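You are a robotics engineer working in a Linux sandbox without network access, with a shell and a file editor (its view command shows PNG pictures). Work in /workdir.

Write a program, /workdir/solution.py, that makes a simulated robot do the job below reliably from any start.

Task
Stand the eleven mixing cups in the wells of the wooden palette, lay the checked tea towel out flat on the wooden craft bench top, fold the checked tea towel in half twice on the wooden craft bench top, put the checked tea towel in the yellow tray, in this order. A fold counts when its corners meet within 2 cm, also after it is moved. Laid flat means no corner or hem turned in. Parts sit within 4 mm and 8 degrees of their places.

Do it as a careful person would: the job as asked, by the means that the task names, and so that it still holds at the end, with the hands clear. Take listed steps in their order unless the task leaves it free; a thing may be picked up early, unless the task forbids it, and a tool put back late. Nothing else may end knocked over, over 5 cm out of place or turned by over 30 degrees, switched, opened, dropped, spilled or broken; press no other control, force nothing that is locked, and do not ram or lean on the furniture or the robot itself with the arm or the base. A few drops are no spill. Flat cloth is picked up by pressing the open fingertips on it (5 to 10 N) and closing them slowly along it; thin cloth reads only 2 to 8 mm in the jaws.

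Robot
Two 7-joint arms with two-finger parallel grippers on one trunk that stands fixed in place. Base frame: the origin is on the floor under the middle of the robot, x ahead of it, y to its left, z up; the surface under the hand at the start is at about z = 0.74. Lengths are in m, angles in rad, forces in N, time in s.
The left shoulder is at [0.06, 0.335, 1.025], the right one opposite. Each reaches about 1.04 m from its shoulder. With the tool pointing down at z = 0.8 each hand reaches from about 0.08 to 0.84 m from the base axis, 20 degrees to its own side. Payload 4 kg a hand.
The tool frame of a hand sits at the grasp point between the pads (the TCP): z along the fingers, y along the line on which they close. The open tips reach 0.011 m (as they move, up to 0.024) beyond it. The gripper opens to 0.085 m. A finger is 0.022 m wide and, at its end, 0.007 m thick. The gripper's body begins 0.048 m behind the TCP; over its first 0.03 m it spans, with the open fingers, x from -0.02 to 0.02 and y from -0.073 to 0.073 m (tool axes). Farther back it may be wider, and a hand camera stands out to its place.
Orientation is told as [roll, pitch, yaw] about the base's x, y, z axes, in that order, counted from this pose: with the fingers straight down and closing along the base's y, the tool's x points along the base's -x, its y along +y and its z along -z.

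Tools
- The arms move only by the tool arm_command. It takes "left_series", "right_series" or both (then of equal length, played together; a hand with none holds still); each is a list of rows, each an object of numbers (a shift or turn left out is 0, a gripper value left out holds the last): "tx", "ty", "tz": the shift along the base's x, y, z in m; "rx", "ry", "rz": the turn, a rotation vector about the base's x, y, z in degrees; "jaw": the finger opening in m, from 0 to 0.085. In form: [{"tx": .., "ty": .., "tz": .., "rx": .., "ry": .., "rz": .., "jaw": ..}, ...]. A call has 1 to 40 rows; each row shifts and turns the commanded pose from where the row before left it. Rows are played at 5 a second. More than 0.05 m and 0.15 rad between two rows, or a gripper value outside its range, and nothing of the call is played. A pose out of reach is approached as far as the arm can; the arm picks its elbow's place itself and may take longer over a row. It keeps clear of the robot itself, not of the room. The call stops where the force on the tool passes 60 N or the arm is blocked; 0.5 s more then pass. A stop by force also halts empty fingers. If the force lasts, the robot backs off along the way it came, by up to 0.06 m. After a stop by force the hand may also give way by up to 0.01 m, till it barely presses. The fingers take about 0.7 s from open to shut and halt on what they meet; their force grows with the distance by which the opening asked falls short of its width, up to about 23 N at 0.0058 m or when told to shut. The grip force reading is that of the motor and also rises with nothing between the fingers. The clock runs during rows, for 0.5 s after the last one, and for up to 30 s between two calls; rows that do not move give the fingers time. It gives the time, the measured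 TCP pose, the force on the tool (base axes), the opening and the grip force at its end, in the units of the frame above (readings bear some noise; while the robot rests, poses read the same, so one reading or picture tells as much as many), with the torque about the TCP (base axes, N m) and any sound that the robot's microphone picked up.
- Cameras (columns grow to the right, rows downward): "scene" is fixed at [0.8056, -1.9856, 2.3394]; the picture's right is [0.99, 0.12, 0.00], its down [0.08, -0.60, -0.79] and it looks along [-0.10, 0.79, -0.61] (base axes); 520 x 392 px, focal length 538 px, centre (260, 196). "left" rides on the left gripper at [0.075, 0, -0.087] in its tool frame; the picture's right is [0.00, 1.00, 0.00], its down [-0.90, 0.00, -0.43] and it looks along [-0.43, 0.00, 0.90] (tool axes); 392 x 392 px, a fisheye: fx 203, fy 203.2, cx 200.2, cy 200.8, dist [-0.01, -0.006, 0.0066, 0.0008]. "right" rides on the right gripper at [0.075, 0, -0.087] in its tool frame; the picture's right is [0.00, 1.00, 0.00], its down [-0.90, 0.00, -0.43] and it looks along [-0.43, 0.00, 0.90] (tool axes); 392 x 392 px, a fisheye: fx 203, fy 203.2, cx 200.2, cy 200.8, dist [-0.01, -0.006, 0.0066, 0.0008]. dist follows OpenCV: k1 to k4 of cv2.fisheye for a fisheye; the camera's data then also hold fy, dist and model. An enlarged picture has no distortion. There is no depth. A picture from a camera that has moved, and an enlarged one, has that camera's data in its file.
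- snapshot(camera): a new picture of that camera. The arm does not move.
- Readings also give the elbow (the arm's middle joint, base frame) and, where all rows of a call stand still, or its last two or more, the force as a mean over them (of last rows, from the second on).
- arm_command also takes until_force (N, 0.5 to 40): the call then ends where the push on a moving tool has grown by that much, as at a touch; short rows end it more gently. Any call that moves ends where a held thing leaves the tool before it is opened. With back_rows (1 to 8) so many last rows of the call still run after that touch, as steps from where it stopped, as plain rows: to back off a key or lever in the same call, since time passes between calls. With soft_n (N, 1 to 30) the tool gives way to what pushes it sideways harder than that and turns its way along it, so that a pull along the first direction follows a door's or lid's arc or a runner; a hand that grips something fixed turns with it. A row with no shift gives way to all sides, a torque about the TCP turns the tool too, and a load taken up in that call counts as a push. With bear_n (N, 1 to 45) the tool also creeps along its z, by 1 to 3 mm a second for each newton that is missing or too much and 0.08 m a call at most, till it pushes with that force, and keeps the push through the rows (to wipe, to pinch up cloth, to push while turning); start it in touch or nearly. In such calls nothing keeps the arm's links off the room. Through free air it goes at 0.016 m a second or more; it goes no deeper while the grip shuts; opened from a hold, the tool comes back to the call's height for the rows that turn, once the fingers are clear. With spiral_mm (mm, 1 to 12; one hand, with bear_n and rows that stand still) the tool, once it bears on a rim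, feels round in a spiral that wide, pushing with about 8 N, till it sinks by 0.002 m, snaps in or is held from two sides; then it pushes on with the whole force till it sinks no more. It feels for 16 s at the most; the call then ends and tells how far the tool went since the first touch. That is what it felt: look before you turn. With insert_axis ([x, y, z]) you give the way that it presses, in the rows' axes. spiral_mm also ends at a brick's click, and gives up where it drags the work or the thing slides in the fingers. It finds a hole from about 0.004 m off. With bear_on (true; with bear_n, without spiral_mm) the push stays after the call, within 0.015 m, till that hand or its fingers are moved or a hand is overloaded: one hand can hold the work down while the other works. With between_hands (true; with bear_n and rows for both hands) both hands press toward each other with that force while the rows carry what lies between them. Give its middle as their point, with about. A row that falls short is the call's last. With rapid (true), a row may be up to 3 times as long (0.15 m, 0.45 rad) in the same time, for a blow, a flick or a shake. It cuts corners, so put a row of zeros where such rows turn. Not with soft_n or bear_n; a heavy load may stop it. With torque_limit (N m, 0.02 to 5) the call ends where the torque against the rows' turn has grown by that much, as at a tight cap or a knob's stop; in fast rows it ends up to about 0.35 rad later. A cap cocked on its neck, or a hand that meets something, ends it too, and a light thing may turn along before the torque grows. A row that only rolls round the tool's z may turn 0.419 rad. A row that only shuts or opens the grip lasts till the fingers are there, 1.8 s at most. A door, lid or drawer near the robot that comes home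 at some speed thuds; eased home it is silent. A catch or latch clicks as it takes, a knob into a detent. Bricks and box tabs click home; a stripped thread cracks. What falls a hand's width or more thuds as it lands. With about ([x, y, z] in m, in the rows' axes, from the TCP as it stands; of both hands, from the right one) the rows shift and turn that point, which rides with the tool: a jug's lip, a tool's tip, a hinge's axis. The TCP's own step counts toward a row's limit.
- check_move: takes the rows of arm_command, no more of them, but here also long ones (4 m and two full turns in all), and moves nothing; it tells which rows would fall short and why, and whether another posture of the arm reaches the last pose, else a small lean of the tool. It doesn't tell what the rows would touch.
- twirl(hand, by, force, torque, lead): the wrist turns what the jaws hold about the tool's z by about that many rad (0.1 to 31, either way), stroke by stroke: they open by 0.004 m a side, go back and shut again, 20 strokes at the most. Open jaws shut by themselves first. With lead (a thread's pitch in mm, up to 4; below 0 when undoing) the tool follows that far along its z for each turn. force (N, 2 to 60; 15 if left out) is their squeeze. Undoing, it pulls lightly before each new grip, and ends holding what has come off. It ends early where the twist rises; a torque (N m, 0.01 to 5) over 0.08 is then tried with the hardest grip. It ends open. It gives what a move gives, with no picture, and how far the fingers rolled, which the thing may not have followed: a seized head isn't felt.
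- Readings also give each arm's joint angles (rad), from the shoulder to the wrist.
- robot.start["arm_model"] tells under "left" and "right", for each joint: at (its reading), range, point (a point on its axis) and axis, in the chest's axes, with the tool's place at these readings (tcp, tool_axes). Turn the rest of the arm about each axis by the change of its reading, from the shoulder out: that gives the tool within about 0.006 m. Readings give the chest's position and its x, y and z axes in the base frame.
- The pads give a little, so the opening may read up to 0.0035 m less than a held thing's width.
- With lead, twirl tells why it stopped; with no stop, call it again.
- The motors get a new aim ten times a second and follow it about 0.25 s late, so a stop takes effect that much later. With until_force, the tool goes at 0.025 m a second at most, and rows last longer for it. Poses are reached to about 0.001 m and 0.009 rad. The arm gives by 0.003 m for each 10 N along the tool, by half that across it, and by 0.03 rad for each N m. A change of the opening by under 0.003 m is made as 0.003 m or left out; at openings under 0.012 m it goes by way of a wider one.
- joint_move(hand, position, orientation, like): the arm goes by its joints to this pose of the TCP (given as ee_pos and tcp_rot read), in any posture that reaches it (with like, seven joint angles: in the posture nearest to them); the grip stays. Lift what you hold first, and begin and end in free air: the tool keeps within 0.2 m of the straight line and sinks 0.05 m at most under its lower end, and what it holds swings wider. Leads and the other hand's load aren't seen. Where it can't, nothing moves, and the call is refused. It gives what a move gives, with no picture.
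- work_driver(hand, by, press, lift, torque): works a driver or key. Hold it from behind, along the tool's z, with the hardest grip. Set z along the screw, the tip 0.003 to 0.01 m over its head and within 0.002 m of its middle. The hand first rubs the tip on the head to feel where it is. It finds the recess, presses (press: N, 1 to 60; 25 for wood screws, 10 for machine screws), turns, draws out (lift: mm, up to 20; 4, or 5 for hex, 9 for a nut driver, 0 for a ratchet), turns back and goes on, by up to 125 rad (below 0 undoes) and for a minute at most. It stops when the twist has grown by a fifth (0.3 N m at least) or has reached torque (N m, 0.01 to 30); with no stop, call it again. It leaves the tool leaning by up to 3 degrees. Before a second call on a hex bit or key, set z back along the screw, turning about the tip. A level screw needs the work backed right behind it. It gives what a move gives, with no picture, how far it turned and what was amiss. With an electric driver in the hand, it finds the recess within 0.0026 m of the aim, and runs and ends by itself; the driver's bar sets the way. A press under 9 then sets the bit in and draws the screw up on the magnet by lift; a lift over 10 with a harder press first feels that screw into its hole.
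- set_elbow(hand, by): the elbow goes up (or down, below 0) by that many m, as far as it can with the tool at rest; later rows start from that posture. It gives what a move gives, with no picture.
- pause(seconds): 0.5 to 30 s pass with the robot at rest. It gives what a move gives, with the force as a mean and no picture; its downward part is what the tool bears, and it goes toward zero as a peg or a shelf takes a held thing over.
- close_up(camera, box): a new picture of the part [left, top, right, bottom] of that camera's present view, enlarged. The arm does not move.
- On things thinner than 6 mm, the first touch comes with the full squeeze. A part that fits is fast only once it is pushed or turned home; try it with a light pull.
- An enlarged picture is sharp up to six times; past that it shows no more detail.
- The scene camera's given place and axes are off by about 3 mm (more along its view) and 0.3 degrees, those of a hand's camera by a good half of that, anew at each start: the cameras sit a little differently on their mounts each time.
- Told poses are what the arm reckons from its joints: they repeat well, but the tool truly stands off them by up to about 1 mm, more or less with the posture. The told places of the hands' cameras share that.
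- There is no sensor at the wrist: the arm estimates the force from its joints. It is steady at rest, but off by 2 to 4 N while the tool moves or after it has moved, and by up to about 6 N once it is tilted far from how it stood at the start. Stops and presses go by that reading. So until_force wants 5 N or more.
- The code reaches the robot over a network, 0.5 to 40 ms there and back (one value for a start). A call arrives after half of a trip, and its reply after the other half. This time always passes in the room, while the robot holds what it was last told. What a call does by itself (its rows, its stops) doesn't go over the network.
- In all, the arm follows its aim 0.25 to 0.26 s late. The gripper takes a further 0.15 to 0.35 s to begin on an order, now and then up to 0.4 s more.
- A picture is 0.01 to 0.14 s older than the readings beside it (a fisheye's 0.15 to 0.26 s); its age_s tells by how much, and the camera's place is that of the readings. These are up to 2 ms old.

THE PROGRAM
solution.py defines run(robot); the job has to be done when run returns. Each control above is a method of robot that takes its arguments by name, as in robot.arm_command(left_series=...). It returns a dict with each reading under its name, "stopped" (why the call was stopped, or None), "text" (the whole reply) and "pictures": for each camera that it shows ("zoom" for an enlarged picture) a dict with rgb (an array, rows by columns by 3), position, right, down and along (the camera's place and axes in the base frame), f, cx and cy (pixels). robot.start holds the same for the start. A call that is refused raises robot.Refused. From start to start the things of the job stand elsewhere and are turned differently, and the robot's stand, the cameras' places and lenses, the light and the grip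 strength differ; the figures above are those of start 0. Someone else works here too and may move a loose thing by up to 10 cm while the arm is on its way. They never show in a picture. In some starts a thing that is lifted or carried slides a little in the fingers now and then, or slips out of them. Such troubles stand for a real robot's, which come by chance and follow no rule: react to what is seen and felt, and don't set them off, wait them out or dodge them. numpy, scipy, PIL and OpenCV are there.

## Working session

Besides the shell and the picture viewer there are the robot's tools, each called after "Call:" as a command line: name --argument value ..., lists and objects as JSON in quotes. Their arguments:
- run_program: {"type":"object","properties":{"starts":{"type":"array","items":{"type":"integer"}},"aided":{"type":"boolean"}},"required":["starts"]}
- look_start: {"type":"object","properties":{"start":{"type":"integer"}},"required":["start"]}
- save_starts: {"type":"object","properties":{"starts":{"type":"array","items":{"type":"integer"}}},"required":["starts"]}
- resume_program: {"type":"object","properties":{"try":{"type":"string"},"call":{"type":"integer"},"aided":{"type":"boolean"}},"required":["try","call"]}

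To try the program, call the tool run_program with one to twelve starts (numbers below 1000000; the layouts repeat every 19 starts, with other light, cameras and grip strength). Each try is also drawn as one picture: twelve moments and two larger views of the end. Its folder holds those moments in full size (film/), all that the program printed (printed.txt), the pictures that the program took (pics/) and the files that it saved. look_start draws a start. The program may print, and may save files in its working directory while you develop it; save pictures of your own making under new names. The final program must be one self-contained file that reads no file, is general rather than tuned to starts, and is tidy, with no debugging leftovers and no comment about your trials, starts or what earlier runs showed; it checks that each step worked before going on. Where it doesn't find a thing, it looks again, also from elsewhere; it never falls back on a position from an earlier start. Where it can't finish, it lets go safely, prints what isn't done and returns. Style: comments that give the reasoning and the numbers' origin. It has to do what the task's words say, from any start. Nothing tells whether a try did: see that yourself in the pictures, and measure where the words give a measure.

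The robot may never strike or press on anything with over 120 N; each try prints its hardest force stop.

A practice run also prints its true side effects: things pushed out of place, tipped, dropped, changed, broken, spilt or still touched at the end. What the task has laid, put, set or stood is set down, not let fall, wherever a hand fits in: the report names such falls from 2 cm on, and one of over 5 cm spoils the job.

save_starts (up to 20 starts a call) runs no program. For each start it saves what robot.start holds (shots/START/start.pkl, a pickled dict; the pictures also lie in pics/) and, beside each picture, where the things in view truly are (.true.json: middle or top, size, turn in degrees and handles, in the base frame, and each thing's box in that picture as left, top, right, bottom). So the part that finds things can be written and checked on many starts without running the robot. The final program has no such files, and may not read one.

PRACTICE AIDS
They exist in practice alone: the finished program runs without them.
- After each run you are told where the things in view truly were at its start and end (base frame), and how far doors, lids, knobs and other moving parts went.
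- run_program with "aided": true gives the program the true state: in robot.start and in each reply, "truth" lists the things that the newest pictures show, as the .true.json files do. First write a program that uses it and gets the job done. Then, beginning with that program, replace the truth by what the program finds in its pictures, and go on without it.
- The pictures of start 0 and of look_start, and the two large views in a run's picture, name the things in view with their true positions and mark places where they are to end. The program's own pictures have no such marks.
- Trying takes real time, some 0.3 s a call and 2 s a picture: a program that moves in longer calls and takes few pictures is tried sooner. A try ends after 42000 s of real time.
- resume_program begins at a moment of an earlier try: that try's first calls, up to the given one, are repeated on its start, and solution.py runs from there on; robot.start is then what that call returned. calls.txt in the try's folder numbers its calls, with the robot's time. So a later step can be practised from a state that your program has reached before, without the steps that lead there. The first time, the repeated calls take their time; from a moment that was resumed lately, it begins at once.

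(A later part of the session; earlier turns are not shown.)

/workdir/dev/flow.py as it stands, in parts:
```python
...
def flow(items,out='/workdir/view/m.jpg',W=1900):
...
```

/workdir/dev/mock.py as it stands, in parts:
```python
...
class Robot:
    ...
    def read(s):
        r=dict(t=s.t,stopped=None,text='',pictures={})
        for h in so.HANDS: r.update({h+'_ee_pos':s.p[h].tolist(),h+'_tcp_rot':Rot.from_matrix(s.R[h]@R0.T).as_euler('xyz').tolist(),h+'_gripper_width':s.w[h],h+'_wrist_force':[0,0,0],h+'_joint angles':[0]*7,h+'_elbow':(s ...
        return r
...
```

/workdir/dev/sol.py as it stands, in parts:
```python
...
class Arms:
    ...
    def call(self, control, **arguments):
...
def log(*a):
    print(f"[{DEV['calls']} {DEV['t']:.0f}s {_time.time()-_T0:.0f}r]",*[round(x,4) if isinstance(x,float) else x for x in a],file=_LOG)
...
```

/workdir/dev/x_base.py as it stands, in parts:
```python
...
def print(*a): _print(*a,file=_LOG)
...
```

```bash
cd /workdir && cat > dev/folds.py <<'EOF'
# table of every fold attempt: true corner offsets after fold 1, fold 2, carry
import sys,glob,re,ast,numpy as np
run=sys.argv[1]; A=[]
for d in sorted(glob.glob(f'/workdir/runs/{run}_start*')):
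    L=open(d+'/log.txt').read().replace('array','').splitlines(); C=None; a=None; tags={}
    for l in L:
        m=re.match(r'\[(\d+) (\d+)s (\d+)r\] (.*)',l)
        if not m: continue
        n,t,s=int(m[1]),int(m[2]),m[4]
        q=re.search(r'TRUE (\w*) (\[\[.*\]\])',s)
        if q:
            C=np.array(ast.literal_eval(q[2]))*1000
            if a is not None and q[1]: a.setdefault('T'+q[1],[]).append(C)
            if a is not None and a.get('wait'): a[a.pop('wait')]=C
        if '== fold 1' in s: a=dict(start=d[-3:],dir=d,call=n,t=t,flat=C,f1=s,res=[],notes=[]); A.append(a)
        if a is None: continue
        if 'FLAT' in s or '== unravel' in s or '== by hem' in s or '== smooth' in s: a=None; continue
        if s.startswith('RESULT ['): a['res'].append((n,C,s))
        if 'RESULT est' in s: a.setdefault('est',[]).append(float(s.split()[-1]))
        if 'strip longer' in s: a['strip']=s
        if s.strip().startswith('corners ['): a['wait']='gripped'; a['op']=s
        if s.strip().startswith('over ['): a['wait']='over'; a['ov']=s
        if 'TROUBLE' in s or '!!' in s: a['notes'].append(s[:60])
        if 'VARIANT depth3' in s: a['depth']=s.split()[-1]
        if s.strip().startswith('ridge') and 'ridge' not in a: a['ridge']=s
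def order(C):
    """indices: top-left, low-left, top-right, low-right from the hanging/strip state"""
    i=np.argsort(-C[:,1]); l,r=i[:2],i[2:]
    return l,r
if __name__=='__main__':
  for a in A:
    if not a['res']: print(a['start'],a['call'],'no strip',a['notes'][:1]); continue
    C=a['res'][0][1]; l,r=order(C); H=a['Tcarried'][0]
    # the far one while hanging is on top
    tl,bl=l[np.argsort(-C[l,2]-0.01*H[l,0])]; tr=[k for k in r if abs(k-tl) in(1,3)][0]; br=[k for k in r if k!=tr][0]; a['idx']=tl,bl,tr,br
    f=lambda v:'(%3d %3d %2d)'%tuple(v)
    s=f"{a['start']} {a['call']:4d} {a['f1'][10:14]} hang L{f(H[bl]-H[tl])} R{f(H[br]-H[tr])} | low-top L{f(C[bl]-C[tl])} R{f(C[br]-C[tr])} {a.get('strip','')[8:]}"
    print(s)
    P=[x for x in a['res'] if 'share 0.2' in x[2] or 'share 0.3' in x[2]]
    if P:
        for tag,k in(('   packet',0),('   tray  ',2)):
            if len(P)>k:
                C=P[k][1]; D=np.linalg.norm(C[:,None]-C,axis=-1).max(); o=C[tr]
                print(f"       {tag} {P[k][0]:4d} gap {D:3.0f} est {a['est'][k]:4.1f}  1st{f(C[bl]-o)} 2nd{f(C[tl]-o)} 4th{f(C[br]-o)}",a.get('depth','') if k else a.get('op','')[9:],a['notes'] if not k and len(a['notes'])>1 else '')
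EOF
python3 dev/folds.py 074
```

```text
703  348 -90  hang L( -2   5 -2) R(-16  -8  0) | low-top L( -2   1 -1) R( -8  -8 -2) longer 0.2 leftward 2.9
          packet  394 gap  15 est 10.7  1st( -2  -4  7) 2nd( -7 -13  4) 4th( -7  -6  0)  [0.0027, 0.0024] 
          tray    439 gap  18 est 13.2  1st(  0   8  5) 2nd( -9  -7  4) 4th( -2   1 -2) 0.04 
703  801 1 [- hang L( -2 -20  1) R(-21 -20 -10) | low-top L( -4 -15 -2) R( -5 -23 -7) 
703  857 1 [  hang L(-11  -7  2) R(-10 -13 -8) | low-top L( -5  -4 -4) R(  0 -15 -12) longer -2.7 leftward 7.4
          packet  902 gap  37 est 19.0  1st( -7  -9 -6) 2nd(-17 -32 -9) 4th( -3 -11 -9)  [0.0027, 0.0024] 
704  516 90 [ hang L(-30  -5 -2) R(-47   3 -6) | low-top L(-10  -1 -11) R( -8  -2 -2) longer -0.6 leftward 5.3
          packet  562 gap  24 est 18.4  1st(  3  -4 16) 2nd(  0 -21  0) 4th( -7  -4 -2)  [0.0029, 0.0024] 
704  694 -90  hang L(  5 -12  2) R( 15   0  1) | low-top L(  6 -10 -3) R(  6   2  1) longer 1.0 leftward -2.2
          packet  740 gap  14 est 11.0  1st( -3  -8  7) 2nd( -1  -8  8) 4th(  4   2  1)  [0.0029, 0.0024] 
          tray    785 gap  16 est  9.1  1st( -6  -7 12) 2nd(  0   1  6) 4th(  3   1  1) 0.03 
704 1087 90 [ hang L(-24 -31 -13) R(-49 -29 17) | low-top L(  6 -24 -5) R(-27 -27 -7) 
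704 1222 -89  hang L(-29 -25 -12) R( -7 -13  0) | low-top L(-10 -32 -7) R(-12 -18 -7) longer -1.6 leftward 16.5
705  455 0 [- hang L( -1   7 -4) R( -5   9  1) | low-top L( -5   9  0) R( -2   4 -2) longer -1.7 leftward -2.2
          packet  500 gap  18 est 11.5  1st( -9  -9  4) 2nd( -9 -11  2) 4th( -1   5 -1)  [0.0024, 0.0024] 
          tray    545 gap  13 est  3.3  1st( -1  -1  4) 2nd( -8  -6  3) 4th( -2   4 -2) 0.03 
706  644 -90  hang L( 22 -12  5) R( 51 -22  3) | low-top L(  7 -16 -1) R( 34 -42  0) longer -1.5 leftward -13.4
          packet  691 gap  53 est 22.2  1st( 32 -34  9) 2nd( 30 -42 10) 4th( 35 -39  0)  [0.0029, 0.0024] ['  !! check_move  left hand would fall short: row 5 (row 5: t', 'TROUBLE the corners of the folded towel do not meet']
706 1015 -90  hang L(-11  10 -5) R(-50  28  5) | low-top L( -4  12 -1) R(-20  19 -8) longer 0.6 leftward -6.3
          packet 1061 gap  27 est 12.0  1st( -8   1 10) 2nd( -9   1  8) 4th(-17  20 -6)  [0.0029, 0.0024] 
          tray   1106 gap  13 est  9.2  1st(  0   9  9) 2nd( -6   1 10) 4th( -3   5 -2) 0.03 
707  425 3 [1 hang L(-24   0 -7) R(-34  10 -6) | low-top L( -6   2 -11) R( -5   3 -3) longer -0.7 leftward -2.4
          packet  471 gap  12 est  8.1  1st( -8   5  7) 2nd( -5   0  2) 4th( -5   1 -1)  [0.0027, 0.002] ['  !! arm_command stopped in row 1 (left hand): the held thin', 'TROUBLE stopped in row 1 (left hand): the held thing left th', 'TROUBLE the corners of the folded towel do not meet']
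          tray    507 gap  28 est 23.5  1st(  0  28  5) 2nd(  2  23  1) 4th( -5   1 -1) 0.04 
707 953 no strip ['TROUBLE the two hands find no room on the towel']
707 978 no strip ['TROUBLE the two hands find no room on the towel']
707 989 no strip ['TROUBLE the two hands find no room on the towel']
707 1000 no strip ['TROUBLE the two hands find no room on the towel']
707 1011 no strip ['TROUBLE the two hands find no room on the towel']
707 1022 no strip ['TROUBLE the two hands find no room on the towel']
707 1033 no strip ['TROUBLE the two hands find no room on the towel']
707 1044 no strip ['TROUBLE the two hands find no room on the towel']
707 1055 no strip ['TROUBLE the two hands find no room on the towel']
708  363 89 [ hang L(-21  -4  1) R(-33  -8  1) | low-top L(-10   2 -4) R(-16  -5 -13) longer -0.1 leftward 3.7
          packet  409 gap  85 est 28.7  1st(-17  58  9) 2nd(-41  67 13) 4th(-15 -10 -12)  [0.0023, 0.0023] 
708  548 -90  hang L( 14 -14  6) R( 17 -28 -4) | low-top L(  8 -17 -5) R( 18 -30  0) 
708  747 -89  hang L(-11 -10  5) R( 25  -6 -4) | low-top L(  1 -16 -5) R( 24 -19  0) longer -1.1 leftward -10.9
          packet  793 gap  34 est 18.7  1st( 13 -28 14) 2nd( 10 -23 14) 4th( 26 -16  2)  [0.0029, 0.0023] 
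709  403 -3 [ hang L(  8  -7  2) R(  9  -9  0) | low-top L(  9  -8 -1) R(  7  -6  2) longer 0.3 leftward -9.0
          packet  449 gap  24 est 25.5  1st( -8 -20  2) 2nd(-12 -19  4) 4th(  7  -5  2)  [0.0024, 0.0021] 
710  491 -89  hang L( -7  -1 -2) R( -6   1  1) | low-top L(-11   3 -1) R(-12   2 -1) longer 0.0 leftward -5.6
          packet  537 gap  15 est 21.2  1st(-11  -4  9) 2nd(-10  -9  1) 4th(-12   2 -1)  [0.0025, 0.002] 
710  623 90 [ hang L(-20  -4 -5) R(-27 -13 11) | low-top L( -2  -2 -9) R(-20  -9  2) longer 0.5 leftward 9.9
          packet  669 gap  29 est 22.9  1st(  5   1  7) 2nd( -6 -25  0) 4th(-20 -10  0)  [0.0025, 0.0025] 
710  810 -89  hang L(-11  23 -4) R(  6  14 -6) | low-top L(-17  28 -4) R( -3  19  0) 
710  869 -3 [ hang L( -8  14 -3) R(-24  14 -3) | low-top L( -6  15 -3) R( -4  11 -1) longer -3.4 leftward -9.7
          packet  915 gap  13 est 16.3  1st( -6  -1  6) 2nd( -7  -4  2) 4th( -6   9 -1)  [0.0027, 0.002] 
          tray    960 gap  11 est 15.8  1st( -3  -1  5) 2nd( -5  -3  1) 4th( -8   7 -1) 0.04 
711  369 90 [ hang L(-10  -3  1) R(-25  11 -4) | low-top L(-10   2 -2) R( -7   5 -2) longer 1.2 leftward -2.3
          packet  415 gap  19 est 29.2  1st( -3  -6  2) 2nd(  0 -14 -3) 4th( -6   4 -3)  [0.0022, 0.0019] 
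711  854 2 [- hang L(-17  -7 -1) R(-20  -8 -2) | low-top L( -6  -3 -1) R( -9 -11 -12) longer 1.1 leftward 4.4
          packet  900 gap  19 est 14.4  1st( -1  -6  3) 2nd( -3 -19 -2) 4th(-10  -9 -8)  [0.0022, 0.0019] 
          tray    945 gap  17 est 15.5  1st(  0   4 -1) 2nd(  0 -13 -3) 4th( -3  -6 -11) 0.03 
712  419 -90  hang L(-35   9  0) R(-15   6 -5) | low-top L(-14  13 -13) R( -5  10 -1) longer -0.4 leftward -10.0
          packet  466 gap  17 est 18.7  1st(-12  -1 10) 2nd( -4   1  1) 4th( -6  10 -2)  [0.0027, 0.0023] ['  !! check_move  left hand would fall short: row 5 (row 5: t', 'TROUBLE the corners of the folded towel do not meet']
712  627 -90  hang L(-22   2 -6) R( -5  -7 -3) | low-top L( -9   8 -15) R( -7  -2  0) longer 0.7 leftward -2.8
          packet  673 gap  25 est 24.7  1st(-14 -17  9) 2nd( -9 -23  0) 4th( -6  -3  0)  [0.0027, 0.0023] 
712 1031 -90  hang L(-40 -11 -1) R(-25   3 -5) | low-top L(-15 -16 -14) R( -2  -3  0) longer -0.1 leftward 5.5
          packet 1077 gap  34 est 24.8  1st( -6 -13 15) 2nd(-15 -30  1) 4th( -7  -6  0)  [0.003, 0.0023] 
713  395 -90  hang L( -6 -12  1) R(  6  -9  1) | low-top L( 12 -13 -5) R(  6 -11  0) longer -0.2 leftward -17.4
          packet  440 gap  13 est  9.0  1st(  7  -6  3) 2nd(  2  -9  3) 4th(  5 -12  1)  [0.0028, 0.0024] 
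          tray    485 gap  15 est 11.0  1st( 10  11  2) 2nd( 10   9  4) 4th(  8  -4  1) 0.04 
713  676 1 [- hang L( -7  11  0) R( -2  12 -3) | low-top L(-10  11 -2) R( -6   9 -1) longer -0.3 leftward -9.3
          packet  721 gap  17 est 15.4  1st(-10  -6  4) 2nd( -6  -6  0) 4th( -6   9 -2)  [0.0028, 0.0024] 
          tray    766 gap   9 est  5.3  1st( -7   2  5) 2nd( -5   2  2) 4th( -6   3 -1) 0.03 
713 1099 -89  hang L(-13   2 -1) R(  1   8  0) | low-top L(-10   3 -3) R( -6   5  0) longer 1.1 leftward -4.4
          packet 1144 gap  15 est 14.3  1st( -6  -4 10) 2nd( -5 -10  1) 4th( -7   5 -1)  [0.0028, 0.0024] 
          tray   1189 gap  22 est 16.8  1st(  5  16  6) 2nd( -3  -4  2) 4th( -6   2 -1) 0.04 
714  411 1 [- hang L( -4   1 -4) R(-19   2 -9) | low-top L( -4   2 -1) R( -1   0 -13) longer -0.6 leftward 0.7
          packet  457 gap  14 est  8.9  1st(  0  -9  1) 2nd( -4 -13 -2) 4th( -3   0 -2)  [0.0029, 0.0025] 
          tray    502 gap  16 est 13.4  1st(  2   8  4) 2nd( -4  -7  3) 4th( -2   0 -2) 0.04 
```

```bash
cd /workdir && cat dev/flow.py dev/pick.sh; cat > dev/pics.py <<'EOF'
# python3 dev/pics.py RUN scale start:call[-call] ...   -> view/m.jpg
import sys,glob,re,os
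run,scale=sys.argv[1:3]; F=[]
for a in sys.argv[3:]:
    s,c=a.split(':'); lo,hi=(list(map(int,c.split('-')))*2)[:2]
    F+=[f for f in sorted(glob.glob(f'/workdir/runs/{run}_start{s}/v*.jpg')) if lo<=int(re.findall(r'_(\d+)\.jpg',f)[0])<=hi]
os.system(f'python3 /workdir/dev/flow.py {scale} '+' '.join(F))
EOF
python3 dev/pics.py 074 0.8 708:363-409 706:644-691
```

```text
# flow montage: python3 dev/flow.py scale files... (keeps metric scale; a '/' argument starts a new row)
import sys,cv2,numpy as np,os
def flow(items,out='/workdir/view/m.jpg',W=1900):
    rows=[[]]
    for it in items:
        if it is None: rows.append([]); continue
        if sum(i.shape[1]+2 for i in rows[-1])+it.shape[1]>W: rows.append([])
        rows[-1].append(it)
    rows=[r for r in rows if r]; M=np.zeros((sum(max(i.shape[0] for i in r)+2 for r in rows),max(sum(i.shape[1]+2 for i in r) for r in rows),3),np.uint8); y=0
    for r in rows:
        x=0
        for i in r: M[y:y+i.shape[0],x:x+i.shape[1]]=i; x+=i.shape[1]+2
        y+=max(i.shape[0] for i in r)+2
    cv2.imwrite(out,M,[cv2.IMWRITE_JPEG_QUALITY,90]); print(M.shape)
if __name__=='__main__':
    k=float(sys.argv[1]); items=[]
    for f in sys.argv[2:]:
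        if f=='/': items.append(None); continue
        i=cv2.imread(f)
        if i is None: continue
        i=cv2.resize(i,None,fx=k,fy=k,interpolation=cv2.INTER_AREA); s=f.split('start')[-1].split('/')[0]+':'+os.path.basename(f)[:-4].split('_')[-1]
        for c,t in(((0,0,0),3),((0,255,0),1)): cv2.putText(i,s,(2,12),0,0.45,c,t)
        items.append(i)
    flow(items)
# sh dev/pick.sh RUN START FROM TO [pattern]
ls /workdir/runs/$1_start$2/v*${5}*.jpg | awk -F_ -v a=$3 -v b=$4 '{n=$NF+0; if(n>=a&&n<=b)print}'
(948, 1756, 3)
```

View /workdir/view/m.jpg

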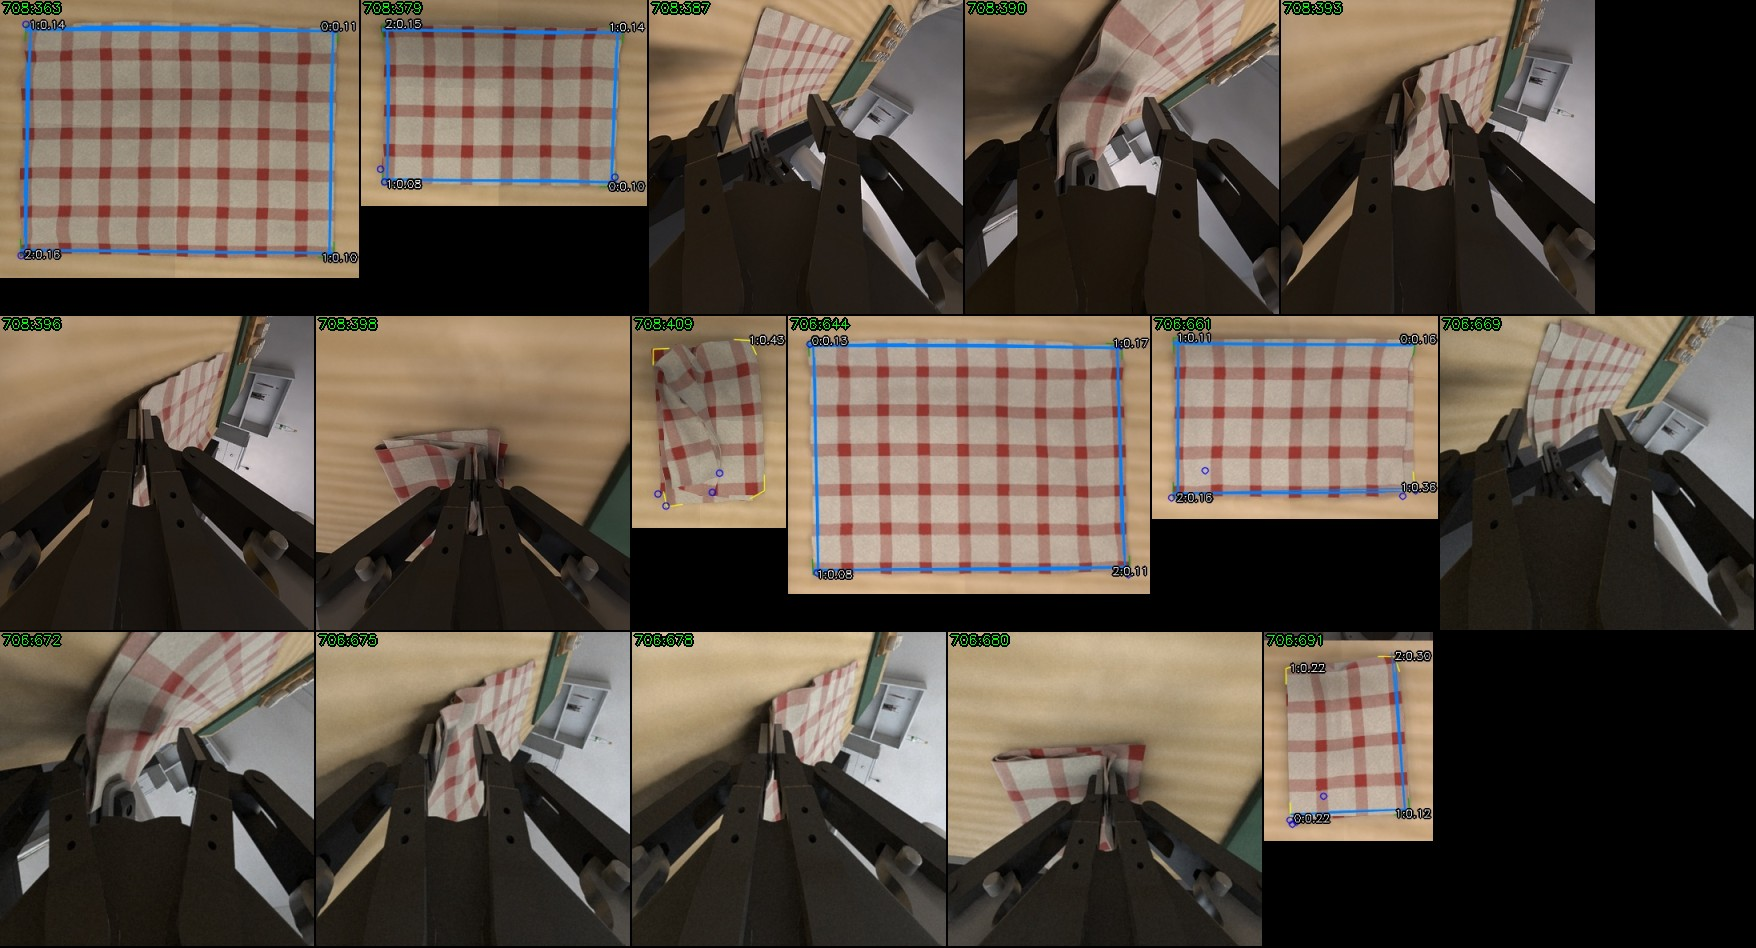

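```bash
cd /workdir; wc -l src/*; ls dev
```

```text
    76 src/p0_head.py
   243 src/p1_arms.py
   158 src/p2_views.py
   139 src/p3_bench.py
   188 src/p4_cups_seen.py
   277 src/p5_cups_job.py
   293 src/p6_towel_seen.py
   400 src/p7_towel_hands.py
   405 src/p8_towel_job.py
   133 src/p9_run.py
  2312 total
after_flat.py
boards.py
brief.py
build.py
cfg.sh
corners.py
creases.py
e1.py
e10.py
e11.py
e12.py
e13.py
e14.py
e15.py
e16.py
e17.py
e18.py
e19.py
e2.py
e20.py
e21.py
e22.py
e3.py
e4.py
e5.py
e6.py
e7.py
e8.py
e9.py
ed.py
flow.py
fold1.py
folds.py
gaps.py
hang1.py
hooks.py
kin.py
l610.sh
l614.sh
l654.sh
l658.sh
last.sh
layers.py
m17.py
m20.py
m22.py
mock.py
mont.py
packets.py
pick.sh
pics.py
side.py
sol.py
strips.py
summ.py
t_blunt.py
t_cl.py
t_cl2.py
t_cl3.py
t_class.py
t_corner.py
t_cup.py
t_deep.py
t_edge.py
t_elbow.py
t_f2.py
t_flat.py
t_gap.py
t_gap2.py
t_ledge.py
t_ledge2.py
t_m.py
t_pat.py
t_ridge.py
t_slay.py
t_spots.py
t_strip.py
t_sv.py
t_tilt.py
tips.py
vis.py
x1.py
x2.py
x3.py
x4.py
x_base.py
y1.py
y10.py
y11.py
y2.py
y3.py
y4.py
y5.py
y6.py
y7.py
y8.py
y9.py
z1.py
z2.py
z3.py
z4.py
```

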